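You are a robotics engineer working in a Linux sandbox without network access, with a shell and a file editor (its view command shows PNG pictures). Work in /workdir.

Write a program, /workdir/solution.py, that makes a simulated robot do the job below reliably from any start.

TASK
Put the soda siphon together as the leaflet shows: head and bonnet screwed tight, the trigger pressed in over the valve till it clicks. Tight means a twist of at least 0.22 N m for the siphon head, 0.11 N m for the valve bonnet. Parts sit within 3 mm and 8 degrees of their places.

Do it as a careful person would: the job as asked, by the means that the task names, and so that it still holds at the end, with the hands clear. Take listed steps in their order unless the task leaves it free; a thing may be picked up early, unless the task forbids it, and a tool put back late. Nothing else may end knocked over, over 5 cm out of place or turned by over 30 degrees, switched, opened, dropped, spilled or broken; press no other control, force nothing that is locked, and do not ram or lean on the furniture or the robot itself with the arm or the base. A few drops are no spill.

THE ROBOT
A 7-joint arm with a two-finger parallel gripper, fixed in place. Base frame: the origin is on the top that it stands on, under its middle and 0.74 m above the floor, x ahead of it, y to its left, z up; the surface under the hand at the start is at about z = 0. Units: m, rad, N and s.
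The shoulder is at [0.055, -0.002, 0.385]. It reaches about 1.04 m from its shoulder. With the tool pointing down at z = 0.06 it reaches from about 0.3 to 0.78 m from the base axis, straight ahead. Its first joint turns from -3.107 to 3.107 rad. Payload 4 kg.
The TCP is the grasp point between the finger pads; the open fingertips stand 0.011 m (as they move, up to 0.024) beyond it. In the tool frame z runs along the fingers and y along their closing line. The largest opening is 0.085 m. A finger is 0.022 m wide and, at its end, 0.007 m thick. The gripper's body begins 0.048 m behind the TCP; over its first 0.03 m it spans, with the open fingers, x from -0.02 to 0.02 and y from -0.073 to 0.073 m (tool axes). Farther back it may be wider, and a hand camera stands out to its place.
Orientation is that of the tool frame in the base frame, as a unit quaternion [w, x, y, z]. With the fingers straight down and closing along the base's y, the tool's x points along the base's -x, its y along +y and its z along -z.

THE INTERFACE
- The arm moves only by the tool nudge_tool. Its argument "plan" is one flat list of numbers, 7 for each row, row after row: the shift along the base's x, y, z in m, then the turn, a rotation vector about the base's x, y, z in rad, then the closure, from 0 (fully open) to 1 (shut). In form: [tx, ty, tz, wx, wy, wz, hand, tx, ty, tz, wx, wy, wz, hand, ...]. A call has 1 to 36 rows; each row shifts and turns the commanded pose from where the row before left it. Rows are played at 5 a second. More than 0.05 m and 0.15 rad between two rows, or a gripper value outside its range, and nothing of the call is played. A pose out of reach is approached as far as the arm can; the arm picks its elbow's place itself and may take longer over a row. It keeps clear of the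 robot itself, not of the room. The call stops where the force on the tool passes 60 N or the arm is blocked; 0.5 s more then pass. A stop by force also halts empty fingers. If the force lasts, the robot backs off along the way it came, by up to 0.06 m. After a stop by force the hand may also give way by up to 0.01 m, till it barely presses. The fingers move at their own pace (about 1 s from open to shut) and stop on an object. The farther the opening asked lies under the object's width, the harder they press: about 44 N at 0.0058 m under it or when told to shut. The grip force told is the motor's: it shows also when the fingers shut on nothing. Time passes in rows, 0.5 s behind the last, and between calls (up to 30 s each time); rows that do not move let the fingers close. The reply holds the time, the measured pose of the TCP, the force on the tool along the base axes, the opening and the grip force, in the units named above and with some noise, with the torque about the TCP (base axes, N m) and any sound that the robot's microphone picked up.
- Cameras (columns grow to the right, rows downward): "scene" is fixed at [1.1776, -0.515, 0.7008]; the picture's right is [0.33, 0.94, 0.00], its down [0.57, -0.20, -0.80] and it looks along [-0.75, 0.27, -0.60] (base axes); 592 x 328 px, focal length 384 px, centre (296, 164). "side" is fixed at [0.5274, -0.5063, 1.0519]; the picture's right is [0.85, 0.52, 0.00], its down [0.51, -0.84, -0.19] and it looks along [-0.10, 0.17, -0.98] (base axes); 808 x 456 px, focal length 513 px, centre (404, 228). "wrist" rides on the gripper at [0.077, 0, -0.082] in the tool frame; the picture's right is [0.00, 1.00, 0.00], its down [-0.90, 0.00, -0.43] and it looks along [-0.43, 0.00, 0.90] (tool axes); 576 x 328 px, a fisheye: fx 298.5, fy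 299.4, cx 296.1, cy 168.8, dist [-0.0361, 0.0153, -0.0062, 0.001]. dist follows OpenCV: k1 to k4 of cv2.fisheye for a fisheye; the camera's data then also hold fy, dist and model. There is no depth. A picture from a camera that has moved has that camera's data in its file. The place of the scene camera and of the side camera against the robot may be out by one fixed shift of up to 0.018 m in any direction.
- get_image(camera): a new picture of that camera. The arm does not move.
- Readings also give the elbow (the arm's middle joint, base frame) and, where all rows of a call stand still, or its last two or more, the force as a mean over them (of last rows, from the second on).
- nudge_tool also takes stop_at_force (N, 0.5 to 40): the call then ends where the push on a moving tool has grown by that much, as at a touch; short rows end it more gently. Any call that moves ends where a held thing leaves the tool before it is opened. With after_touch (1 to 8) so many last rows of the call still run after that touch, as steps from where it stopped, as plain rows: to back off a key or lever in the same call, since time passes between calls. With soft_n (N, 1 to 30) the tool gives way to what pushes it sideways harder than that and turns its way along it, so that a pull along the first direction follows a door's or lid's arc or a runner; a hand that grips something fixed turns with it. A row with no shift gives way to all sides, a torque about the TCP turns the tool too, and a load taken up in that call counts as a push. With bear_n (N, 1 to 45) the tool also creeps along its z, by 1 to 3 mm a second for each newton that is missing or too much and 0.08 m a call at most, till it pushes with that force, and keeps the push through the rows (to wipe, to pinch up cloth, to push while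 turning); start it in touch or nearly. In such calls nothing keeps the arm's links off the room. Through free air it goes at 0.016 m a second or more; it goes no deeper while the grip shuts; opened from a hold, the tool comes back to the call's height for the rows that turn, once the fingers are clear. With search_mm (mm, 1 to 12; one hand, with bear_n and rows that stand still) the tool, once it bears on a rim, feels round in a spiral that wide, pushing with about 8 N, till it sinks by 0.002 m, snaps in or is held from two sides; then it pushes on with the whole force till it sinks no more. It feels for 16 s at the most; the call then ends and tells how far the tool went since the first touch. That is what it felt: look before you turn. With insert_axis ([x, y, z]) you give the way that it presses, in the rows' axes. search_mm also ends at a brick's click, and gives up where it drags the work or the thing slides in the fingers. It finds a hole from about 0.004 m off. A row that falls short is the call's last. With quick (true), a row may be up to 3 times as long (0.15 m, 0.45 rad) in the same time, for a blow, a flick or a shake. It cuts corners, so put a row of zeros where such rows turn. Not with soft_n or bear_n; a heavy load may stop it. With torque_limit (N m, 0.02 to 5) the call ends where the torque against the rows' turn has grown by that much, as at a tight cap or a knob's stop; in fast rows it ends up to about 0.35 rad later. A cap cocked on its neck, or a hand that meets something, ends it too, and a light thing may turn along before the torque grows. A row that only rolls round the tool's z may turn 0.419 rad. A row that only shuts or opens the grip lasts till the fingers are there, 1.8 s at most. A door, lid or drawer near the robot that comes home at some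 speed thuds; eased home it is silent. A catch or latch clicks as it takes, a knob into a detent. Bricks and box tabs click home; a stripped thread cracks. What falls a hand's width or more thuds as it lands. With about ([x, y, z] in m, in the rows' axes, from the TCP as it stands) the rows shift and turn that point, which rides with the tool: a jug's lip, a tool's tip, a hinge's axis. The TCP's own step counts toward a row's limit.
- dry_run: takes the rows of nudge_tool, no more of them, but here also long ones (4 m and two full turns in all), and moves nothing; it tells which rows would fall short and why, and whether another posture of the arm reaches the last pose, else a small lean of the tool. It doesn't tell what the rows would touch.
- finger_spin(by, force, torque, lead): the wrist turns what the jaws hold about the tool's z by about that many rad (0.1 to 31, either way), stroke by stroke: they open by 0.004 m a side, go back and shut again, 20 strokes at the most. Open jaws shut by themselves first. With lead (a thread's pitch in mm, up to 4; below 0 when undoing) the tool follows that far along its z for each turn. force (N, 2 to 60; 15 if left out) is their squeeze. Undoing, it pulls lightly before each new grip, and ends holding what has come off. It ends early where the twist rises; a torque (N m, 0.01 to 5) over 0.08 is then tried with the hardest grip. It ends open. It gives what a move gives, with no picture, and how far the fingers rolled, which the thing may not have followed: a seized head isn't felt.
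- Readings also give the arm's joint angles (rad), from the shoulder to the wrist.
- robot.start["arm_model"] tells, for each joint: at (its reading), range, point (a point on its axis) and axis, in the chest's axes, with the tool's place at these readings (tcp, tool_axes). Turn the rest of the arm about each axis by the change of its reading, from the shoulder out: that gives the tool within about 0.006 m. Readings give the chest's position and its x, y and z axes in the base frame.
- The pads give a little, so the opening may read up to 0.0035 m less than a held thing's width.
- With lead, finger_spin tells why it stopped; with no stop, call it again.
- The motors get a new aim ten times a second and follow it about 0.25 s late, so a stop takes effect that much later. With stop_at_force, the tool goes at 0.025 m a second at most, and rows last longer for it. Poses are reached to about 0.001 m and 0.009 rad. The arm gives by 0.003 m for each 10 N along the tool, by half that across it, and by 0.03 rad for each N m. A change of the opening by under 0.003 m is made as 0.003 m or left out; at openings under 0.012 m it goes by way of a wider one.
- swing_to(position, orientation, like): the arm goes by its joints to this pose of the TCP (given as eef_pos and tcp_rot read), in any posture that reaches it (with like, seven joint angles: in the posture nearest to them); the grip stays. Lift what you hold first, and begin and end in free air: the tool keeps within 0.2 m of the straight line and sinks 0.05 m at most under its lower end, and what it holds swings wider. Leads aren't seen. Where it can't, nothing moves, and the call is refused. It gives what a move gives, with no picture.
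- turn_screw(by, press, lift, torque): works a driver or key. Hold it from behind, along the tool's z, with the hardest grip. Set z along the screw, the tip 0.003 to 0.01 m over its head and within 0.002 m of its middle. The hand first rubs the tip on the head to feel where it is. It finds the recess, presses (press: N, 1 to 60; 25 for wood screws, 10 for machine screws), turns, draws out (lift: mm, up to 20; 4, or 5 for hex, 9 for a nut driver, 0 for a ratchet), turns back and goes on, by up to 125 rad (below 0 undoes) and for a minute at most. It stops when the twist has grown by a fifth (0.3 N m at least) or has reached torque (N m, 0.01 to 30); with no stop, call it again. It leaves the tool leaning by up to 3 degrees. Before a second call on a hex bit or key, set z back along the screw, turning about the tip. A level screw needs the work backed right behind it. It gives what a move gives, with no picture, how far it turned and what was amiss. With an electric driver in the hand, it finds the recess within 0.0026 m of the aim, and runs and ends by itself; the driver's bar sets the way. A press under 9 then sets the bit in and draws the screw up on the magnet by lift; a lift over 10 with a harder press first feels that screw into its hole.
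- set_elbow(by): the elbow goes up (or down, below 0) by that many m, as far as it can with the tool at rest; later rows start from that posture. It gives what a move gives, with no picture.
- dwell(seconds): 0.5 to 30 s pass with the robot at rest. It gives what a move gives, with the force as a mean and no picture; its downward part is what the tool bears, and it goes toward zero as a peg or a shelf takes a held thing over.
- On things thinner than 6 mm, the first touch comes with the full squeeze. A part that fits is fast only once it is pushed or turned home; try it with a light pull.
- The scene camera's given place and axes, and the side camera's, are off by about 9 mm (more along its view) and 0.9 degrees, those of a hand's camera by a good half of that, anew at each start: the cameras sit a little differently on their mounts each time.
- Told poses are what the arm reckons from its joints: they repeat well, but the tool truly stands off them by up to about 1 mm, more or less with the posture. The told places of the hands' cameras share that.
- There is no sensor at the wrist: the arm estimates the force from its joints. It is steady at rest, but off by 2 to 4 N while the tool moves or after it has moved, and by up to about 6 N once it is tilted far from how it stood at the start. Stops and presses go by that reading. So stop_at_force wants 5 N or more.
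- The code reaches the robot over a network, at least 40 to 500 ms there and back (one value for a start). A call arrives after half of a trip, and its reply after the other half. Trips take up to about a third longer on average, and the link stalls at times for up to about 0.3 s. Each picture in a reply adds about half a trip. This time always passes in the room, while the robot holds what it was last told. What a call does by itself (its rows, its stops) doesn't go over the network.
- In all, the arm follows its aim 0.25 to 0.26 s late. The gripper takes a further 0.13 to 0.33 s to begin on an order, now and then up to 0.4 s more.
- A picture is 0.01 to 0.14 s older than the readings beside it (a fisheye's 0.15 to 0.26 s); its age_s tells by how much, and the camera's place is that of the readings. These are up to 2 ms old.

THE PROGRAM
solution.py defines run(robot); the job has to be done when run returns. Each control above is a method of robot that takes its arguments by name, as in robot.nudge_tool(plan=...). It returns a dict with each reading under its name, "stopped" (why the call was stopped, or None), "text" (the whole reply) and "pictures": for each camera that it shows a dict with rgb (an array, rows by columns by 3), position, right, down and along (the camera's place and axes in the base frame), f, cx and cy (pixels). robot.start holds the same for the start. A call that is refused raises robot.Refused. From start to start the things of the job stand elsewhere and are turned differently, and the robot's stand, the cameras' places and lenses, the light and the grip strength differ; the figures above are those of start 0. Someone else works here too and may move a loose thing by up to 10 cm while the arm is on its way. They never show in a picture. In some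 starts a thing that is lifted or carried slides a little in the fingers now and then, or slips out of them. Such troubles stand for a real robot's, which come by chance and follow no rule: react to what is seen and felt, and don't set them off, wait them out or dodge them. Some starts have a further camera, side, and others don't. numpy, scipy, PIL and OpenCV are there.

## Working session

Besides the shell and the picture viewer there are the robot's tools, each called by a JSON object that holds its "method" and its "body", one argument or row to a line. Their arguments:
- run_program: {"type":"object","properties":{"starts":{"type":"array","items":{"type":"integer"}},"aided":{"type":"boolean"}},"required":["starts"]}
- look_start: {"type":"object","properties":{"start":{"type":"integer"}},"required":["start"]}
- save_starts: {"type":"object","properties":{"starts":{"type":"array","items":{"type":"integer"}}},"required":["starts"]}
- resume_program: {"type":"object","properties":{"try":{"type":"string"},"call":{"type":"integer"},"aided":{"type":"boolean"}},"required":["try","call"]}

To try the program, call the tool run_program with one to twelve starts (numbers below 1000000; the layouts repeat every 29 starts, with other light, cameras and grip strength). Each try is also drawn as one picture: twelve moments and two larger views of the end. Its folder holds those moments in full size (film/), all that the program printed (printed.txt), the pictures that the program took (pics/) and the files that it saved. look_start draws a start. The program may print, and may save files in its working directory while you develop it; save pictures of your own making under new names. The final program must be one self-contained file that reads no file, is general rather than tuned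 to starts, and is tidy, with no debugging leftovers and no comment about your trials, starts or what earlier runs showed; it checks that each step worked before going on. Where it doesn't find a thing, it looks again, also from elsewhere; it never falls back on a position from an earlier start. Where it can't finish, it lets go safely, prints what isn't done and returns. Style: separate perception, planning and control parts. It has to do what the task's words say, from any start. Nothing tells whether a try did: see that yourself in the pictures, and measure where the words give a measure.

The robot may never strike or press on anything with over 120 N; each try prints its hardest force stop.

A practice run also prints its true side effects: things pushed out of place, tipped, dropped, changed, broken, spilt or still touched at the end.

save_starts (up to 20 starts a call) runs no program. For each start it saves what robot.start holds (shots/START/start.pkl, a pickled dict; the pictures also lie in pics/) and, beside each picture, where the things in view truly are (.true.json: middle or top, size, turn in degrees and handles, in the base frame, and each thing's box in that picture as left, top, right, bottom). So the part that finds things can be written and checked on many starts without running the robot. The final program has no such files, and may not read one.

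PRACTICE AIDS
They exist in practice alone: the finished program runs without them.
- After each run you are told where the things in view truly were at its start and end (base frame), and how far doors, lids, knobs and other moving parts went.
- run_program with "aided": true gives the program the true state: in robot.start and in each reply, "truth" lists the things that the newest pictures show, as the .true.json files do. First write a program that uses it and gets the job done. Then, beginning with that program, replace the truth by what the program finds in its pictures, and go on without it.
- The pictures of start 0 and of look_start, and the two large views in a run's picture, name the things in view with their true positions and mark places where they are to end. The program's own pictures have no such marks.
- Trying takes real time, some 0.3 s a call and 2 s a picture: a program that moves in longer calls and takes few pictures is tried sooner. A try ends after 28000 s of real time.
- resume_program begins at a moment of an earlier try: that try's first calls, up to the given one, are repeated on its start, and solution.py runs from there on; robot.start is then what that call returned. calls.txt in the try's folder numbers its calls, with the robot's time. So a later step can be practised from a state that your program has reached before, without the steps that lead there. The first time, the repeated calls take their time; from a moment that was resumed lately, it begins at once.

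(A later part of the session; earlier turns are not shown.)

```bash
cd /workdir && cat src/e3_job.py dev/trace.py
```

```text
class Fitter:
    """Picks parts up and sets them into their places."""

    def __init__(self, arm, mover, lookout):
        self.arm, self.mover, self.lookout, self.world = arm, mover, lookout, lookout.world

    def pick(self, transfer):
        arm, grip, part = self.arm, transfer.grip, transfer.grip.part
        planned = self.world.things[part.name].pose
        arm.set_opening(grip.hold.opening)
        self.mover.travel(transfer.source @ grip.tool @ shift(0, 0, -BACK_OFF), transfer.pick_posture)
        source = self.lookout.confirm(part) @ inverse(planned) @ transfer.source
        tool = source @ grip.tool
        try:
            arm.move(tool @ shift(0, 0, -BACK_OFF + 10 * MM))
            if arm.feel_to(tool, step=4 * MM) > 2.5 * MM:
                raise Setback("the fingers met something on their way to it")
            arm.set_opening(grip.hold.squeeze)
            if not -3.5 * MM < arm.width - grip.hold.width < 2 * MM or arm.reading["grip_force"] < 2:
                raise Setback(f"the fingers closed to {arm.width / MM:.1f} mm on it")
        except Setback:
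            arm.release(grip.hold.opening)
            arm.back_off()
            raise
        arm.grip = replace(grip, tool=centred(inverse(source) @ arm.pose, grip.hold))
        del self.world.things[part.name]
        arm.rise(transfer.lift)

    def align(self, target, base):
        """The tool pose that has the held part at a target on a base, by a fresh look at both."""
        arm, part = self.arm, self.arm.grip.part
        view = self.lookout.view()
        held = self.lookout.held(view)
        arm.grip = replace(arm.grip, tool=inverse(held.pose) @ arm.pose)
        if part is not PARTS["trigger"]:
            target = pose(turned(held.pose, rotvec_onto(held.pose[:3, 2], target[:3, 2]))[:3, :3], target[:3, 3])
        return shift(self.lookout.drift(base, [view], [held]) if base else 0 * Z) @ target @ arm.grip.tool

    def carry(self, transfer, rise, base):
        """Brings the held part over its target and lines it up. Gives the tool pose that sets it down."""
        arm = self.arm
        self.mover.travel(shift(0, 0, rise) @ transfer.target @ arm.grip.tool, transfer.place_posture)
        for _ in range(3):
            tool = self.align(transfer.target, base)
            above = shift(0, 0, rise) @ tool
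            correction = distance(above[:3, 3], arm.pose[:3, 3])
            arm.move(above, step=3 * MM, turn_step=0.04)
            if correction < 2 * MM:
                break
        return tool

    def let_go(self):
        self.arm.release(self.arm.grip.hold.loose)
        self.arm.back_off()

    def lay_down(self, transfer):
        """Sets the held part down on the table."""
        arm, part = self.arm, self.arm.grip.part
        arm.feel_to(shift(0, 0, -0.5 * MM) @ self.carry(transfer, 40 * MM, None))
        self.world.things[part.name] = Thing(part.shape, arm.held, 3 * MM)
        self.let_go()

    def insert(self, transfer, rise, base):
        """Lowers the held part onto a base, feeling round for the hole if it catches on the rim."""
        arm = self.arm
        for _ in range(3):
            tool = self.carry(transfer, rise, base)
            short = arm.feel_to(shift(0, 0, -1 * MM) @ tool)
            if short > 4.5 * MM:
                arm.bear_down(8, 2, search_mm=3)
                short = arm.pose[2, 3] - tool[2, 3]
            if short < 4.5 * MM:
                return
            arm.rise(rise - short)
        raise Setback("it doesn't go in")


class Job:
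    """The steps of the leaflet."""

    TRIES = 6
    HEADROOM = 10 * MM

    def __init__(self, robot):
        self.arm, self.world = Arm(robot), World()
        self.planner = Planner(Kinematics(robot.start), self.world)
        self.mover, self.handler = Mover(self.arm, self.planner), Handler(self.planner)
        self.lookout = Lookout(self.arm, self.mover, self.planner)
        self.fitter = Fitter(self.arm, self.mover, self.lookout)
        self.loose = list(PARTS.values())

    @property
    def base(self):
        """What the next part goes onto."""
        return "bottle" if PARTS["head"] in self.loose else "head"

    def place_of(self, part, height):
        T = self.world.things[self.base].pose
        upright = shift(*T[:2, 3], height) @ turn(Z, yaw_of(T))
        return upright @ shift(TRIGGER_SOCKET) if part.name == "trigger" else upright

    def assemble(self):
        self.arm.rise(max(0, 0.38 - self.arm.pose[2, 3]))
        self.lookout.survey()
        for part in PARTS.values():
            self.mount(part)
            self.loose.remove(part)

    def mount(self, part):
        finish = {"seal": self.press_seal, "head": self.screw_head, "bonnet": self.screw_bonnet}.get(part.name)
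        for _ in range(self.TRIES):
            try:
                self.bring(part)
                if finish:
                    finish()
                self.check(part)
                return
            except Setback as setback:
                print(f"The {part.name}: {setback}.")
        raise Setback(f"the {part.name} couldn't be fitted")

    def bring(self, part):
        """Takes a part from wherever it lies to its place on the siphon."""
        place = self.place_of(part, part.release)
        targets = [place @ turn(Z, yaw) for yaw in circle(1 if part.name == "trigger" else 24)]
        rise = part.entry - part.release + self.HEADROOM
        for _ in range(3):
            source = self.lookout.locate(part, self.arm.pose[:3, 3], self.loose).pose
            transfer = self.handler.transfer(part, source, targets, 0, rise, self.arm.joints)
            if transfer:
                self.fitter.pick(transfer)
                self.fitter.insert(transfer, rise, self.base)
                if part.name == "trigger":
                    self.click_trigger()
                self.world.things[part.name] = Thing(part.shape, self.arm.held, 0)
                self.fitter.let_go()
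                return
            transfer = self.handler.stopover(part, source, self.free_spots(part), targets, 0, rise, self.arm.joints)
            if not transfer:
                break
            self.fitter.pick(transfer)
            self.fitter.lay_down(transfer)
        raise Setback("no way was found to take it")

    def free_spots(self, part):
        """Places on the table, well within reach, with room for a part and the hand."""
        table, spots = self.lookout.finder.table, []
        for radius, azimuth in itertools.product((0.42, 0.48, 0.54, 0.6, 0.66), np.arange(-1.6, 1.6, 0.08)):
            spot = radius * heading(azimuth)
            room = self.world.box_clearance(shift(spot), np.zeros((1, 3)), np.array([[0, 0, 0.2]]), (part.name,), 0.15)
            if room > 0.07 and table.depth(spot) > 0.08:
                spots.append((abs(radius - 0.53) - room + 0.1 * distance(spot, self.lookout.bench[:3, 3]), spot))
        return spaced([spot for _, spot in sorted(spots, key=lambda pair: pair[0])], 0.1)[:3]

    def from_above(self, part, fingertips, opening, yaws, twist=0):
        """Brings the hand straight down over a part on the siphon, with the fingertips to end at a height.

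        Gives the tool pose there. The wrist is left with room to twist clockwise.
        """
        arm, middle = self.arm, self.world.things[part.name].pose[:2, 3]
        choices = []
        for yaw in yaws:
            tool = shift(*middle, fingertips) @ pointing_down(yaw)
            found = self.planner.posture([tool @ shift(0, 0, -BACK_OFF), tool], arm.joints)
            if found:
                choices.append((found[0] + 2 * max(0, twist - self.WRIST_LIMIT - found[1][6]), tool, found[1]))
        if not choices:
            raise Setback("it can't be reached from above")
        _, tool, posture = min(choices, key=lambda choice: choice[0])
        arm.set_opening(opening)
        self.mover.travel(tool @ shift(0, 0, -BACK_OFF), posture)
        return tool

    WRIST_LIMIT = 2.75

    def press_seal(self):
        """Pushes the seal down the tube's spigot with both fingertips."""
        arm, seal, opening = self.arm, PARTS["seal"], 16.5 * MM
        height = seal.seat + 2 * SEAL.half[2] + fingertip(opening)
        tool = self.from_above(seal, height, opening, circle(8))
        tool[:2, 3] = (self.world.things["bottle"].middle + self.lookout.drift("bottle", [self.lookout.view()]))[:2]
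        arm.move(shift(0, 0, 16 * MM) @ tool)
        short = arm.feel_to(shift(0, 0, -4 * MM) @ tool, force=10)
        arm.back_off()

    def head_yaw(self):
        """The yaw that the head should end at, so that the trigger can be brought to its socket."""
        head, trigger = self.world.things["head"], PARTS["trigger"]
        side_up = np.sign(self.world.things["trigger"].pose[2, 1]) if "trigger" in self.world.things else 0
        yaws = circle(24)
        sockets = [shift(*head.pose[:2, 3], trigger.release) @ turn(Z, yaw) @ shift(TRIGGER_SOCKET) for yaw in yaws]
        costs = self.handler.sideways_costs(trigger, sockets, self.arm.joints)
        total = 0
        for side, cost in ((1, costs), (-1, np.roll(costs, 12))):
            total = total + (1 if side == side_up else 0.3) * (cost + 0.5 * (np.roll(cost, 1) + np.roll(cost, -1)))
        return yaws[total.argmin()]

    def grip_head(self, twist):
        """Takes the head by its body, from above and across the spout."""
        arm, head = self.arm, self.world.things["head"]
        height = head.pose[2, 3] + HEAD_BODY.low + fingertip(HEAD_BODY.width)
        tool = self.from_above(PARTS["head"], height, HEAD_BODY.opening, yaw_of(head.pose) + circle(2), twist)
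        self.take(tool, HEAD_BODY)

    def take(self, tool, hold):
        arm = self.arm
        arm.move(shift(0, 0, 22 * MM) @ tool)
        if arm.feel_to(tool, step=4 * MM) > 3 * MM:
            arm.back_off()
            raise Setback("the fingers met something on their way to it")
        arm.set_opening(hold.squeeze)
        if not -3.5 * MM < arm.width - hold.width < 2 * MM:
            arm.set_opening(hold.opening)
            arm.back_off()
            raise Setback("the fingers didn't close on it")

    def screw_head(self):
        arm, head = self.arm, PARTS["head"]
        self.check(head, head.release)
        start = self.head_yaw() + radians(17)
        change = wrap(yaw_of(self.world.things["head"].pose) - start)
        self.grip_head(change)
        offset = yaw_of(self.world.things["head"].pose) - yaw_of(arm.pose)
        tool = arm.aim
        arm.rise(12 * MM)
        arm.roll(change, 0.13)
        arm.feel_to(pose(arm.aim[:3, :3], tool[:3, 3] - 1 * MM * Z))
        turns, tight = 0, False
        while turns < 5 * 2 * pi:
            before = yaw_of(arm.pose)
            stroke = arm.joints[6] + self.WRIST_LIMIT
            if stroke > 0.6:
                arm.roll(stroke, 0.13, bear_n=6, torque_limit=0.45)
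                turns += stroke
                if "torque" in arm.stopped and arm.joints[6] + self.WRIST_LIMIT > 0.5:
                    arm.roll(0.7, 0.03, torque_limit=0.4)
                    tight = "torque" in arm.stopped
            level = arm.pose
            arm.set_opening(HEAD_BODY.opening)
            if tight:
                break
            arm.move(shift(0, 0, 26 * MM) @ level)
            arm.roll(-pi, 0.35)
            self.take(level @ turn(Z, -pi), HEAD_BODY)
        arm.back_off()
        self.world.things["head"].pose = shift(*level[:2, 3], head.seat) @ turn(Z, yaw_of(level) + offset + 0.2)
        if not tight:
            raise Setback("it doesn't come tight")

    def screw_bonnet(self):
        arm, bonnet = self.arm, PARTS["bonnet"]
        hold = bonnet.holds[0]
        height = bonnet.release + hold.low + 2 * MM + fingertip(hold.width)
        self.take(self.from_above(bonnet, height, hold.opening, circle(8), pi), hold)
        arm.roll(pi, 0.13, bear_n=6, torque_limit=0.45)
        stops = 0
        for _ in range(8):
            arm.spin(by=8, force=15, torque=0.18, lead=1)
            stops = stops + 1 if "torque" in arm.stopped else 0
            if stops == 2:
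                break
        arm.back_off()
        if stops < 2:
            raise Setback("it doesn't come tight")

    def click_trigger(self):
        arm = self.arm
        arm.bear_down(10, 2, search_mm=3)
        for force in (25, 40):
            if arm.heard("snap", "click"):
                return
            arm.bear_down(force, 3)
        if not arm.heard("snap", "click"):
            raise Setback("it doesn't click")

    def check(self, part, height=None):
        """Makes sure by sight that a part sits where it should."""
        expected = self.place_of(part, height or part.seat)
        if part.name == "head":
            expected[:3, :3] = turn(Z, yaw_of(self.world.things["head"].pose))[:3, :3]
        views = self.lookout.look_at(apply(expected, part.shape.middle + part.shape.half * Z), 0.16, (0.7, 0.5, 0.9), 2,
                                     skip=list(self.world.things))
        thing, quality = self.lookout.inspect(part, expected, views)
        if part.name == "head":
            expected = shift(*thing.pose[:2, 3], expected[2, 3]) @ turn(Z, yaw_of(thing.pose))
        self.world.things[part.name] = Thing(part.shape, expected, 0)

    def leave(self):
        """Lets go of whatever is held, and takes the hand clear."""
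        self.arm.rise(max(0, 0.38 - self.arm.pose[2, 3]))


def run(robot):
    job = Job(robot)
    try:
        job.assemble()
        print("The siphon is put together.")
    except Setback as setback:
        print(f"Not finished: {setback}. Still to be fitted: {', '.join(part.name for part in job.loose)}.")
    job.leave()


# ---- development tracing (not part of the final program) ----
import pickle, time, traceback
_N={'dip tube':'tube','neck seal':'seal','siphon head':'head','valve stem':'stem','valve spring':'spring','valve bonnet':'bonnet','siphon trigger':'trigger','siphon bottle':'bottle','leaflet':'leaflet'}
_LOG=[]; _TRUTH={}; _J=[None]; _TAG=['']; _CALLS=[0]
np.set_printoptions(precision=1,suppress=True,linewidth=200)
def _p(*a): print('[%d %ds]'%(_CALLS[0],_J[0].arm.reading['clock']),*a,flush=True)
class _Robot:
    def __init__(s,r): s._r=r; s.start=r.start; s.Refused=r.Refused
    def __getattr__(s,n):
        f=getattr(s._r,n)
        def g(**k):
            r=f(**k); _CALLS[0]+=1
            if n=='get_image':
                T={_N.get(t['name'],t['name']):t for t in r.get('truth') or []}
                _TRUTH.update({m:dict(t,at=len(_LOG)) for m,t in T.items()}); j=_J[0]
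                _LOG.append(dict(pic=r['pictures'][k['camera']],cam=k['camera'],tool=j.arm.pose,width=j.arm.width,T=T,tag=_TAG[0],call=_CALLS[0],mount=j.lookout.mount,
                    things={m:(t.pose.copy(),t.slack) for m,t in j.world.things.items()},grip=j.arm.grip and (j.arm.grip.part.name,j.arm.grip.tool)))
            else:
                extra=[l[:110] for l in r['text'].split('\n') if l.startswith(('heard','stopped','fingers rolled','the tool went'))]
                opts={a:b for a,b in k.items() if a not in('plan','position','orientation','like','insert_axis')}
                if extra or (opts and 'stop_at_force' not in opts):
                    _J[0].arm.reading=r; _p('   ',_TAG[0],n[:5],opts,np.array(r['eef_pos'])*1000,'F',r['contact_force'],'tz',r['wrist_torque'][2],'w%.1f'%(r['width']*1000),[e.split(';')[0] for e in extra])
            return r
        return g
def _err(name,T):
    t=_TRUTH.get(name)
    if not t: return ''
    sh=PARTS[name].shape if name in PARTS else FIXTURES[name]
    return 'err%s tilt %.0f/%d%s%s'%((apply(T,sh.middle)-t['centre'])*1000,np.degrees(tilt_of(T)),t['tilt'],' yaw %.0f/%d'%(np.degrees(yaw_of(T)),t['yaw']) if name in('head','trigger') else '','' if t['at']==len(_LOG)-1 else ' (old)')
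def _wrap(cls,name,show=None):
    f=getattr(cls,name)
    def g(self,*a,**k):
        old=_TAG[0]; _TAG[0]=name+(':'+a[0].name if a and isinstance(a[0],Part) else ''); t0=time.process_time()
        try: r=f(self,*a,**k)
        except Setback as e:
            if not getattr(e,'told',0): _p('SETBACK in',name,e); e.told=1
            raise
        finally: _TAG[0]=old
        if show:
            m=show(self,r,*a,**k)
            if m: _p(name,m,*(['cpu %.0f'%(time.process_time()-t0)] if time.process_time()-t0>3 else []))
        return r
    setattr(cls,name,g)
_Q=[0]
def _quality(self,thing,f=Clues.quality):
    _Q[0]=f(self,thing); return _Q[0]
Clues.quality=_quality
_wrap(Lookout,'survey',lambda s,r:'mount %s %s missing %s'%(s.mount[:3,3]*1000,_err('bottle',s.world.things['bottle'].pose),[n for n in [*PARTS,*BOARDS] if n not in s.world.things]))
_wrap(Lookout,'note',lambda s,r,p,v,*a,**k:'%s q%.2f n%d %s'%(p.name,r,len(v),_err(p.name,s.world.things[p.name].pose) if p.name in s.world.things else '-') if len(v)<8 or r<1 else '')
_wrap(Lookout,'locate')
_wrap(Lookout,'confirm',lambda s,r,p:'q%.2f %s'%(_Q[0],_err(p.name,r)))
def _held(s,r,v):
    a=s.arm; d=inverse(a.pose)@r.pose@a.grip.tool; c=(r.middle-apply(a.held,r.shape.middle))@a.pose[:3,:3]
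    return 'moved %s rot %s e%.2f %s'%(c*1000,np.degrees(rotvec_between(np.eye(4),d)),edge_match(r,[v]),_err(a.grip.part.name,r.pose))
_wrap(Lookout,'held',_held)
_wrap(Lookout,'drift',lambda s,r,n,*a:'%s %s'%(n,r*1000))
_wrap(Lookout,'inspect',lambda s,r,p,e,v:'%s q%.2f off %s %s'%(p.name,r[1],(r[0].pose-e)[:3,3]*1000,_err(p.name,r[0].pose)))
_wrap(Handler,'transfer',lambda s,r,p,*a,**k:'' if k else '%s '%p.name+('a%.0f back%.0f up%.0f tilt%.0f g%.1f c%.1f'%(np.degrees(r.grip.style[0]),r.grip.style[1]*1e3,r.grip.style[2]*1e3,np.degrees(pi-tilt_of(r.source@r.grip.tool)),r.grip.cost,r.cost) if r else 'NONE'))
_wrap(Handler,'stopover',lambda s,r,p,*a:'a%.0f c%.1f'%(np.degrees(r.grip.style[0]),r.cost) if r else 'NONE')
_wrap(Fitter,'pick',lambda s,r,t:'w%.1f f%.0f'%(s.arm.width*1000,s.arm.reading['grip_force']))
_wrap(Fitter,'insert',lambda s,r,*a:'z%.1f'%(s.arm.held[2,3]*1000))
_wrap(Job,'head_yaw',lambda s,r:'%.0f'%np.degrees(wrap(r)))
for _n in ('press_seal','screw_head','screw_bonnet','click_trigger','check','bring'): _wrap(Job,_n)
_init=Job.__init__
def _newinit(self,robot): _J[0]=self; _init(self,robot)
Job.__init__=_newinit
_run=run
def run(robot):
    try: _run(_Robot(robot))
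    except Exception: print(traceback.format_exc()[-1500:])
    finally:
        pickle.dump(_LOG,open('log.pkl','wb')); print('cpu',round(time.process_time()),'pics',len(_LOG))
```

```bash
cd /workdir && cat src/c1_vision.py src/c2_finding.py
```

```text
# ----------------------------------------------------------------------------------------------
# Perception
# ----------------------------------------------------------------------------------------------

# Each colour's middle and spread against the table's: red over green, blue over green, lightness (logs).
COLOURS = {"table": ((0, 0, -0.08), (0.013, 0.05, 0.22)),
           "wood": ((0.15, 0.04, -0.33), (0.03, 0.06, 0.25)),
           "brass": ((0.01, -0.5, -0.45), (0.06, 0.15, 0.4)),
           "steel": ((0.02, 0.33, -0.35), (0.025, 0.1, 0.35)),
           "black": ((0.03, 0.32, -1.15), (0.035, 0.13, 0.3)),
           "white": ((0.025, 0.32, -0.05), (0.025, 0.08, 0.25)),
           "paper": ((0.02, 0.37, 0.05), (0.02, 0.06, 0.25)),
           "red": ((0.7, 0.22, -0.85), (0.12, 0.08, 0.25)),
           "blue": ((-0.34, 0.6, -0.67), (0.13, 0.13, 0.35)),
           "brown": ((0.25, 0.26, -1.1), (0.08, 0.12, 0.4))}


class View:
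    """A picture and its camera. A hand camera's view also knows where the fingers were."""

    def __init__(self, picture, mount=None, fingers=None):
        self.rgb = picture["rgb"]
        self.focal = np.array([picture["f"], picture.get("fy", picture["f"])])
        self.centre = np.array([picture["cx"], picture["cy"]])
        self.bend = picture.get("dist")
        u, _, vt = np.linalg.svd(np.column_stack([picture["right"], picture["down"], picture["along"]]))
        self.told = pose(u @ vt, picture["position"])
        self.fingers, self._evidence = fingers, {}
        self.set_mount(np.eye(4) if mount is None else mount)

    def set_mount(self, mount):
        """The mount is how the camera truly sits, seen from where it is told to be."""
        self.pose = self.told @ mount
        self.eye = self.pose[:3, 3]

    def _stretch(self, angle):
        return np.polyval([*self.bend[::-1], 1], angle ** 2)

    def project(self, points):
        local = (np.asarray(points) - self.eye) @ self.pose[:3, :3]
        if self.bend is None:
            return local[..., :2] / np.maximum(local[..., 2:], 1e-6) * self.focal + self.centre
        off_axis = np.hypot(local[..., 0], local[..., 1]) + 1e-12
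        angle = np.minimum(np.arctan2(off_axis, local[..., 2]), 1.5)
        return local[..., :2] * (angle * self._stretch(angle) / off_axis)[..., None] * self.focal + self.centre

    def rays(self, pixels):
        flat = (np.asarray(pixels, float) - self.centre) / self.focal
        radius = np.linalg.norm(flat, axis=-1, keepdims=True) + 1e-12
        angle = np.arctan(radius) if self.bend is None else radius
        for _ in range(0 if self.bend is None else 5):
            angle = radius / self._stretch(angle)
        return np.concatenate([flat * np.sin(angle) / radius, np.cos(angle)], axis=-1) @ self.pose[:3, :3].T

    def on_plane(self, pixels, height):
        rays = self.rays(pixels)
        return self.eye + rays * (height - self.eye[2]) / np.minimum(rays[..., 2:], -1e-3)

    def pixel_size(self, point):
        return np.linalg.norm(point - self.eye) / self.focal[0]

    def sample(self, image, pixels, interpolation=cv2.INTER_LINEAR):
        """An image's values at a 2-D array of pixel places; zero outside."""
        places = np.clip(pixels, -50, 2000).astype(np.float32)
        return cv2.remap(image, places[..., 0], places[..., 1], interpolation)

    def silhouette(self, solids, T, mask=None):
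        mask = np.zeros(self.rgb.shape[:2], np.uint8) if mask is None else mask
        for solid in solids:
            corners = np.round(8 * np.clip(self.project(apply(T, solid.corners)), -2000, 2000)).astype(np.int32)
            cv2.fillConvexPoly(mask, cv2.convexHull(corners), 1, shift=3)
        return mask

    @cached_property
    def in_frame(self):
        """Where the picture shows anything: off its border and inside a fisheye's circle."""
        rows, columns = np.indices(self.rgb.shape[:2])
        inside = np.zeros(rows.shape, bool)
        inside[4:-4, 4:-4] = True
        return inside & ((self.bend is None) | (np.hypot(columns - self.centre[0], rows - self.centre[1]) < 300))

    @cached_property
    def unblocked(self):
        """Where the picture shows the room and not the fingers."""
        if self.fingers is None:
            return self.in_frame.astype(np.uint8)
        fingers = cv2.dilate(self.silhouette(self.fingers.shape.solids, self.fingers.pose), np.ones((3, 3), np.uint8))
        return (self.in_frame & (fingers == 0)).astype(np.uint8)

    @cached_property
    def smooth(self):
        return cv2.GaussianBlur(np.sqrt(self.rgb.astype(np.float32) / 255), (0, 0), 0.6)

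    def shows(self, points):
        return self.sample(self.unblocked, self.project(points)[None], cv2.INTER_NEAREST)[0] > 0

    @cached_property
    def hues(self):
        """The picture's colours against the table's, which is its commonest yellow."""
        logs = np.log(cv2.GaussianBlur(self.rgb.astype(np.float32), (0, 0), 0.8) + 10)
        blue = logs[..., 2] - logs[..., 1]
        hues = np.dstack([logs[..., 0] - logs[..., 1] + 0.3 * blue, blue, logs[..., 1]])
        yellow = hues[(np.abs(hues[..., 0]) < 0.17) & (blue < -0.2) & (blue > -0.75) & (hues[..., 2] > 4.3)]
        table = np.array([-0.02, -0.45, 5.2], np.float32)
        if len(yellow) > 500:
            counts, bins = np.histogram(yellow[:, 0], 34)
            table = np.median(yellow[np.abs(yellow[:, 0] - bins[counts.argmax()]) < 0.03], axis=0)
        hues -= table
        hues[..., 0] -= 0.3 * np.minimum(hues[..., 1] + 0.6, 0)
        hues[..., 1] = np.maximum(hues[..., 1], -0.6)
        return hues

    def likelihood(self, colour):
        middle, spread = np.float32(COLOURS[colour])
        return -2.5 * np.log1p(np.square((self.hues - middle) / spread) / 4).sum(axis=2) - np.log(spread).sum()

    def evidence(self, colour):
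        """For each pixel, from -1 to 1: whether it has this colour rather than a top's or some other."""
        if colour not in self._evidence:
            rivals = [self.likelihood(other) for other in ("table", "wood") if other != colour]
            evidence = np.tanh((self.likelihood(colour) - np.maximum(np.max(rivals, axis=0), 0.5)) / 2)
            if colour in ("brass", "steel", "white", "paper"):
                glare = (self.rgb[..., :2].min(axis=2) > 245) & (rivals[0] < 3)
                evidence[glare] = np.maximum(evidence[glare], 0.3)
            self._evidence[colour] = evidence
        return self._evidence[colour]


class Edges:
    """A model's edges in a view, matched to the nearest edges of the picture."""

    def __init__(self, view, thing, reach, screens=()):
        """The reach is in pixels. Screens are other things that may stand in front."""
        T = thing.pose
        step = max(1 * MM, 2.5 * view.pixel_size(thing.middle))
        points, along = thing.shape.outline(apply(inverse(T), view.eye), step)
        points, along = apply(T, points), along @ T[:3, :3].T
        if len(points):
            seen = view.shows(points)
            for screen in screens:
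                seen &= ~screen.hides(points, view.eye)
            points, along = points[seen], along[seen]
        self.points = points
        self.offsets, self.weights, self.gradients = np.zeros(0), np.zeros(0), np.zeros((0, 3))
        if len(points):
            self._match(view, along, reach)

    def _match(self, view, along, reach):
        pixels = view.project(self.points)
        across = unit(view.project(self.points + 0.1 * MM * along) - pixels)[:, ::-1] * [1, -1]
        tries = np.arange(-3 * reach - 1, 3 * reach + 1.01, 0.5)
        one, other = (view.sample(view.smooth, pixels[:, None] + (tries[:, None] + side) * across[:, None],
                                  cv2.INTER_CUBIC) for side in (0.7, -0.7))
        contrast = np.linalg.norm(one - other, axis=2)
        peak = np.zeros(contrast.shape, bool)
        peak[:, 1:-1] = (contrast[:, 1:-1] >= contrast[:, :-2]) & (contrast[:, 1:-1] > contrast[:, 2:])
        merit = peak * contrast ** 2 / (contrast ** 2 + 0.05 ** 2) * np.exp(-0.5 * (tries / reach) ** 2)
        row, best = np.arange(len(pixels)), merit.argmax(axis=1).clip(1, len(tries) - 2)
        before, at, after = (contrast[row, best + k] for k in (-1, 0, 1))
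        between = np.clip((before - after) / np.minimum(before - 2 * at + after, -1e-6), -1, 1)
        self.offsets, self.weights = tries[best] + 0.25 * between, merit[row, best]
        # How far, in pixels, an edge moves across itself for each metre that its point moves.
        self.gradients = np.stack([np.sum((view.project(self.points + 1e-5 * axis) - pixels) * across, axis=1)
                                   for axis in (X, Y, Z)], axis=1) / 1e-5

    def jacobian(self, about):
        """How the edges move with a shift of the model and a turn about a point."""
        return np.hstack([self.gradients, np.cross(self.points - about, self.gradients)])


def nudged(T, step, about):
    return shift(step[:3]) @ turned(T, step[3:], about)


def fit(thing, views, spread, reaches, screens=(), frame=None):
    """The thing, moved so that its edges meet those in the views.

    The spread tells how far its pose may be off: three shifts and three turns, in the frame
    if one is given, else along the base's axes and about the thing's middle.
    """
    frame = shift(thing.middle) if frame is None else frame
    basis, about = np.kron(np.eye(2), frame[:3, :3]) * spread, frame[:3, 3]
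    moved, so_far = thing, np.zeros(6)
    for reach in reaches:
        found = [Edges(view, moved, reach, screens) for view in views]
        J = np.vstack([edges.jacobian(about + basis[:3] @ so_far) for edges in found]) @ basis
        offsets = np.concatenate([edges.offsets for edges in found])
        weights = np.concatenate([edges.weights / max(1, edges.weights.sum() / 40) for edges in found]) / reach ** 2
        so_far += np.linalg.solve(J.T @ (J * weights[:, None]) + np.eye(6), J.T @ (weights * offsets) - so_far)
        moved = Thing(thing.shape, nudged(thing.pose, basis @ so_far, about), thing.slack)
    return moved


def edge_match(thing, views, screens=()):
    """From 0 to 1: how well the views bear out the thing's edges."""
    weights = np.concatenate([Edges(view, thing, 1, screens).weights for view in views])
    return weights.sum() / (len(weights) + 3)


def calibrate(things, views, mount, reaches):
    """Finds how the hand camera sits, and moves some things that stand on the table to their true places."""
    spread = np.concatenate([[6 * MM] * 3 + [0.012] * 3] + [[0.01, 0.01, 0, 0, 0, 0.1]] * len(things))
    for reach in reaches:
        normal, pull = np.zeros((len(spread), len(spread))), np.zeros(len(spread))
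        for view in views:
            view.set_mount(mount)
            for k, thing in enumerate(things, 1):
                edges = Edges(view, thing, reach, [other for other in things if other is not thing])
                J = np.zeros((len(edges.points), len(spread)))
                J[:, :6] = -edges.jacobian(view.eye) @ np.kron(np.eye(2), view.pose[:3, :3])
                J[:, 6 * k:6 * k + 6] = edges.jacobian(thing.middle)
                weights = edges.weights / max(1, edges.weights.sum() / 40) / reach ** 2
                normal += J.T @ (J * weights[:, None])
                pull += J.T @ (weights * edges.offsets)
        pull[:6] -= np.r_[mount[:3, 3], rotvec_between(np.eye(4), mount)] / spread[:6] ** 2
        step = spread * np.linalg.solve(normal * np.outer(spread, spread) + np.eye(len(spread)), spread * pull)
        mount = mount @ nudged(np.eye(4), step[:6], np.zeros(3))
        for k, thing in enumerate(things, 1):
            thing.pose = nudged(thing.pose, step[6 * k:6 * k + 6], thing.middle)
    for view in views:
        view.set_mount(mount)
    return mount


class Clues:
    """What some views tell about a shape that is sought, leaving out what other things cover."""

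    def __init__(self, shape, views, others=(), grounds=()):
        """The grounds are things that the shape may lie on; they hide its edges but cover no colours."""
        self.shape, self.views, self.screens = shape, views, [*others, *grounds]
        self.known, self.maps = [], []
        for view in views:
            covered = np.zeros(view.rgb.shape[:2], np.uint8)
            for other in others:
                if (other.middle - view.eye) @ view.pose[:3, 2] > 0:
                    view.silhouette(other.shape.solids, other.pose, covered)
            known = (view.unblocked > cv2.dilate(covered, np.ones((3, 3), np.uint8))).astype(np.float32)
            self.known.append(known)
            self.maps.append({colour: view.evidence(colour) * known for colour in shape.samples})

    def blobs(self, colour, height):
        """Where patches of a colour, of a size that suits the shape, meet a level plane."""
        area, places = 4 * np.prod(np.sort(self.shape.half)[:2]), []
        for view, maps in zip(self.views, self.maps):
            patches = cv2.morphologyEx((maps[colour] > 0.2).astype(np.uint8), cv2.MORPH_CLOSE, np.ones((3, 3)))
            _, _, stats, centres = cv2.connectedComponentsWithStats(patches)
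            points = view.on_plane(centres[1:], height)
            sizes = stats[1:, cv2.CC_STAT_AREA] * (np.linalg.norm(points - view.eye, axis=1) / view.focal[0]) ** 2
            good = (stats[1:, cv2.CC_STAT_AREA] > 5) & (sizes > 0.08 * area) & (sizes < 40 * self.shape.radius ** 2)
            places += list(points[good])
        return places

    def fill(self, poses, nearest=5):
        """For each of an array of poses, how well the colours there bear the shape out."""
        middles = poses[..., :3, :3] @ self.shape.middle + poses[..., :3, 3]
        middle = middles.reshape(-1, 3).mean(axis=0)
        worth = np.array([(0.1 + view.shows(middle[None])[0]) / view.pixel_size(middle) ** 2 for view in self.views])
        total, seen = 0, 0
        for i in np.argsort(-worth)[:nearest]:
            view = self.views[i]
            for colour, points in self.shape.samples.items():
                placed = points @ np.swapaxes(poses[..., :3, :3], -1, -2) + poses[..., None, :3, 3]
                pixels = view.project(placed.reshape(-1, len(points), 3))
                total += view.sample(self.maps[i][colour], pixels).sum(axis=1) * worth[i]
                seen += (0.2 + 0.8 * view.sample(self.known[i], pixels)).sum(axis=1) * worth[i]
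        return (total / seen).reshape(poses.shape[:-2])

    def cover(self, poses):
        """For each of an array of poses, how much of the shape's colour its outlines take in, and how little else."""
        solid, total = self.shape.solids[0], np.zeros(poses.shape[:-2])
        corners = solid.corners @ np.swapaxes(poses[..., :3, :3], -1, -2) + poses[..., None, :3, 3]
        for view, maps in zip(self.views, self.maps):
            small = cv2.resize(maps[solid.colour], None, fx=0.25, fy=0.25, interpolation=cv2.INTER_AREA)
            pixels = np.clip(view.project(corners) / 4, -500, 500).astype(np.int32)
            for index in np.ndindex(total.shape):
                mask = cv2.fillConvexPoly(np.zeros(small.shape, np.uint8), cv2.convexHull(pixels[index]), 1)
                total[index] += np.vdot(small, mask)
        return total

    def climb(self, poses, score, leaning=False):
        """The poses, each slid and turned on its top to where it scores best, and their scores."""
        poses, radius = np.array(poses), self.shape.radius
        for step in radius * np.array([0.4, 0.3, 0.2, 0.15, 0.1, 0.07, 0.05, 0.03] if not leaning else
                                      [0.2, 0.2, 0.15, 0.15, 0.1, 0.1, 0.07, 0.07, 0.05, 0.05, 0.03, 0.03]):
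            around = np.tile(np.eye(4), (len(poses), 1, 1))
            around[:, :3, 3] = poses[:, :3, :3] @ self.shape.middle + poses[:, :3, 3]
            moves = [np.eye(4)] + [shift(step * heading(a)) for a in circle(6)]
            moves += [turn(Z, sign * step / radius) for sign in (1, -1)]
            if leaning:
                moves += [shift(0, 0, sign * step / 2) for sign in (1, -1)]
                moves += [turn(heading(a), step / radius) for a in circle(6)]
            tried = around[:, None] @ np.array(moves) @ (np.linalg.inv(around) @ poses)[:, None]
            scores = score(tried)
            poses = tried[np.arange(len(poses)), scores.argmax(axis=1)]
        return poses, scores.max(axis=1)

    def best_views(self, thing, count):
        points = apply(thing.pose, np.vstack(list(self.shape.samples.values())))
        worth = [view.sample(known, view.project(points)[None]).mean() ** 2 / view.pixel_size(thing.middle)
                 for view, known in zip(self.views, self.known)]
        return [i for i in np.argsort(worth)[::-1][:count] if worth[i] > 0.15 * max(worth)]

    def colour_match(self, thing):
        """Near 1 where a thing fills its outline with its colours, and they don't spill over it."""
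        inside, outside, area, rim = 0, 0, 1, 1
        for i in self.best_views(thing, 4):
            view, maps, known = self.views[i], self.maps[i], self.known[i]
            values, whole = np.full(known.shape, -1, np.float32), np.zeros(known.shape, np.uint8)
            for colour in maps:
                mask = view.silhouette([solid for solid in self.shape.solids if solid.colour == colour], thing.pose)
                values, whole = np.where(mask, np.maximum(values, maps[colour]), values), whole | mask
            ring = cv2.dilate(whole, np.ones((13, 13), np.uint8)) > cv2.dilate(whole, np.ones((5, 5), np.uint8))
            inside += values[whole > 0].sum()
            area += (0.2 + 0.8 * known[whole > 0]).sum()
            outside += np.max([maps[colour][ring] for colour in maps], axis=0).clip(0).sum()
            rim += known[ring].sum()
        return inside / area - 2 * outside / rim

    def quality(self, thing):
        """Well over 1 for a thing that is truly there, by its colours and its edges."""
        views = [self.views[i] for i in self.best_views(thing, 4)]
        return self.colour_match(thing) + edge_match(thing, views, self.screens) if views else -1.0

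    def shortlist(self, seeds, count, score):
        """The likeliest poses, from lists of first guesses, one list for each place."""
        climbs = [self.climb(poses, score) for poses in seeds]
        matches = [self.colour_match(Thing(self.shape, poses[fills.argmax()])) for poses, fills in climbs]
        return [T for i in np.argsort(matches)[::-1][:3] if matches[i] > max(matches) - 0.35
                for T in distinct(*climbs[i], self.shape, count)]

    def refine(self, T, spread, count=4):
        thing = Thing(self.shape, T)
        views = [self.views[i] for i in self.best_views(thing, count)]
        wide = [6, 4] if self.shape.radius > 0.07 else []
        return fit(thing, views, spread, wide + [3, 2, 2, 1.5, 1, 1], self.screens) if views else thing


def distinct(poses, scores, shape, count):
    """The best-scored poses, leaving out those that put the shape much where a better one does."""
    points, kept = np.vstack(list(shape.samples.values())), []
    for i in np.argsort(scores)[::-1]:
        placed = apply(poses[i], points)
        gaps = [np.linalg.norm(placed[:, None] - apply(T, points), axis=2).min(axis=1).max() for T in kept
                if T[2, :3] @ poses[i][2, :3] > 0.5]
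        if min(gaps, default=1) > 0.25 * shape.radius + 2 * MM:
            kept.append(poses[i])
        if len(kept) == count:
            break
    return kept


def spaced(places, gap):
    kept = []
    for place in places:
        if all(np.linalg.norm(place[:2] - other[:2]) > gap for other in kept):
            kept.append(place)
    return kept


class Table:
    """A map of where the views have shown the bare table."""

    CELL, CORNER, CELLS = 5 * MM, np.array([-0.4, -1.0]), (400, 340)

    def __init__(self):
        rows, columns = np.indices(self.CELLS)
        self.points = np.dstack([self.CORNER[0] + columns * self.CELL, self.CORNER[1] + rows * self.CELL, 0 * rows])
        self.bare, self.outline = np.zeros(self.CELLS, bool), None

    def update(self, views, screens):
        for view in views:
            covered = np.zeros(view.rgb.shape[:2], np.uint8)
            for thing in screens:
                view.silhouette(thing.shape.solids, thing.pose, covered)
            bare = ((view.evidence("table") > 0.5) & (view.unblocked > covered)).astype(np.uint8)
            steep = np.linalg.norm(self.points - view.eye, axis=2) < 2.2 * view.eye[2]
            self.bare |= steep & (view.sample(cv2.erode(bare, np.ones((3, 3))), view.project(self.points)) > 0)
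        solid = cv2.morphologyEx(self.bare.astype(np.uint8), cv2.MORPH_OPEN, np.ones((5, 5)))
        _, labels, stats, _ = cv2.connectedComponentsWithStats(solid)
        large = 1 + np.flatnonzero(stats[1:, cv2.CC_STAT_AREA] > 0.02 / self.CELL ** 2)
        if len(large):
            self.outline = cv2.convexHull(self.points[np.isin(labels, large)][:, :2].astype(np.float32))

    def depth(self, point):
        """How far inside the table's edge a point lies."""
        if self.outline is None:
            return 1.0
        return cv2.pointPolygonTest(self.outline, (float(point[0]), float(point[1])), True)


FLAT = np.array([5 * MM, 5 * MM, 0, 0, 0, 0.15])
LEANING = np.array([5 * MM, 5 * MM, 4 * MM, 0.15, 0.15, 0.15])


class Finder:
    """Finds the fixtures and the parts in views."""

    def __init__(self, world):
        self.world, self.table = world, Table()

    def clues(self, name, shape, views, on_siphon=False):
        others = {other: thing for other, thing in self.world.things.items() if other != name}
        grounds = list(others) if on_siphon else [board for board in BOARDS if board in others and name in PARTS]
        return Clues(shape, views, [others[other] for other in others if other not in grounds],
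                     [others[ground] for ground in grounds])

    def fixture(self, name, views, places=None):
        """A fixture that stands on the table, and its quality."""
        shape = FIXTURES[name]
        clues = self.clues(name, shape, views)
        if places is None:
            places = [place for place in clues.blobs(shape.solids[0].colour, shape.solids[0].vertices[:, 2].mean())
                      if self.table.depth(place) > 0 and 0.1 < hypot(*place[:2]) < 1.1]
        seeds = [[shift(*place[:2], 0) @ turn(Z, yaw) for yaw in ([0] if shape is BOTTLE else circle(8))]
                 for place in spaced(places, 0.5 * shape.radius)]
        poses = clues.shortlist(seeds, 2, clues.cover if shape is LEAFLET else clues.fill)
        poses += [turned(T, pi * Z) for T in poses if name in BOARDS]
        things = [clues.refine(T, FLAT * [4, 4, 0, 0, 0, 1]) for T in poses]
        return max(((thing, clues.quality(thing)) for thing in things), key=lambda pair: pair[1],
                   default=(None, -1))

    def tops(self, place, reach):
        """The heights of the tops within reach of a place."""
        heights = {0.0}
        for board in (self.world.things[name] for name in BOARDS if name in self.world.things):
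            beyond = (np.abs(apply(inverse(board.pose), place)) - board.shape.half)[:2].max()
            if beyond < -reach:
                return {BOARD_TOP}
            if beyond < reach:
                heights.add(BOARD_TOP)
        return heights

    def may_lean(self, name, thing):
        """Whether something stands near enough for the thing to lean on it."""
        box = thing.pose @ shift(thing.shape.middle)
        return self.world.box_clearance(box, np.zeros((1, 3)), thing.shape.half[None], skip=(name,)) < 6 * MM

    def part(self, part, views, near=None, radius=0.15, avoid=()):
        """A loose part, anywhere on the table or within a radius of a point, and its quality."""
        shape = part.shape
        clues = self.clues(part.name, shape, views)

        def allowed(place):
            return (self.table.depth(place) > -0.01 and (near is None or distance(place[:2], near[:2]) < radius)
                    and all(distance(place[:2], other[:2]) > 20 * MM for other in avoid))

        places = [place for place in clues.blobs(shape.solids[-1].colour, 15 * MM) if allowed(place)]
        poses = clues.shortlist([[shift(*place[:2], top) @ turn(Z, yaw) @ shape.resting(up)
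                                  for top in self.tops(place, shape.radius) for up in part.rests
                                  for yaw in ([0] if part.is_round and abs(up[2]) == 1 else circle(12))]
                                 for place in spaced(places, 0.5 * shape.radius)], 5, clues.fill)
        things = [clues.refine(T, FLAT) for T in poses]
        if part.name in BOARD_SEATS and "tube board" in self.world.things:
            seat = self.world.things["tube board"].pose @ BOARD_SEATS[part.name]
            things += [clues.refine(seat, FLAT)] if allowed(seat[:3, 3]) else []
        ranked = sorted(((clues.quality(thing), thing) for thing in things), key=lambda pair: -pair[0])
        for _, thing in ranked[:3]:
            if self.may_lean(part.name, thing):
                for T in (thing.pose, clues.climb([thing.pose], clues.fill, leaning=True)[0][0]):
                    leaning = clues.refine(clues.refine(T, LEANING).pose, LEANING)
                    if np.abs((leaning.pose - thing.pose)[2]) @ [*shape.half, 1] > 2 * MM:
                        ranked.append((clues.quality(leaning) - 0.05, leaning))
        quality, thing = max(ranked, key=lambda pair: pair[0], default=(-1, None))
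        return thing, quality
```

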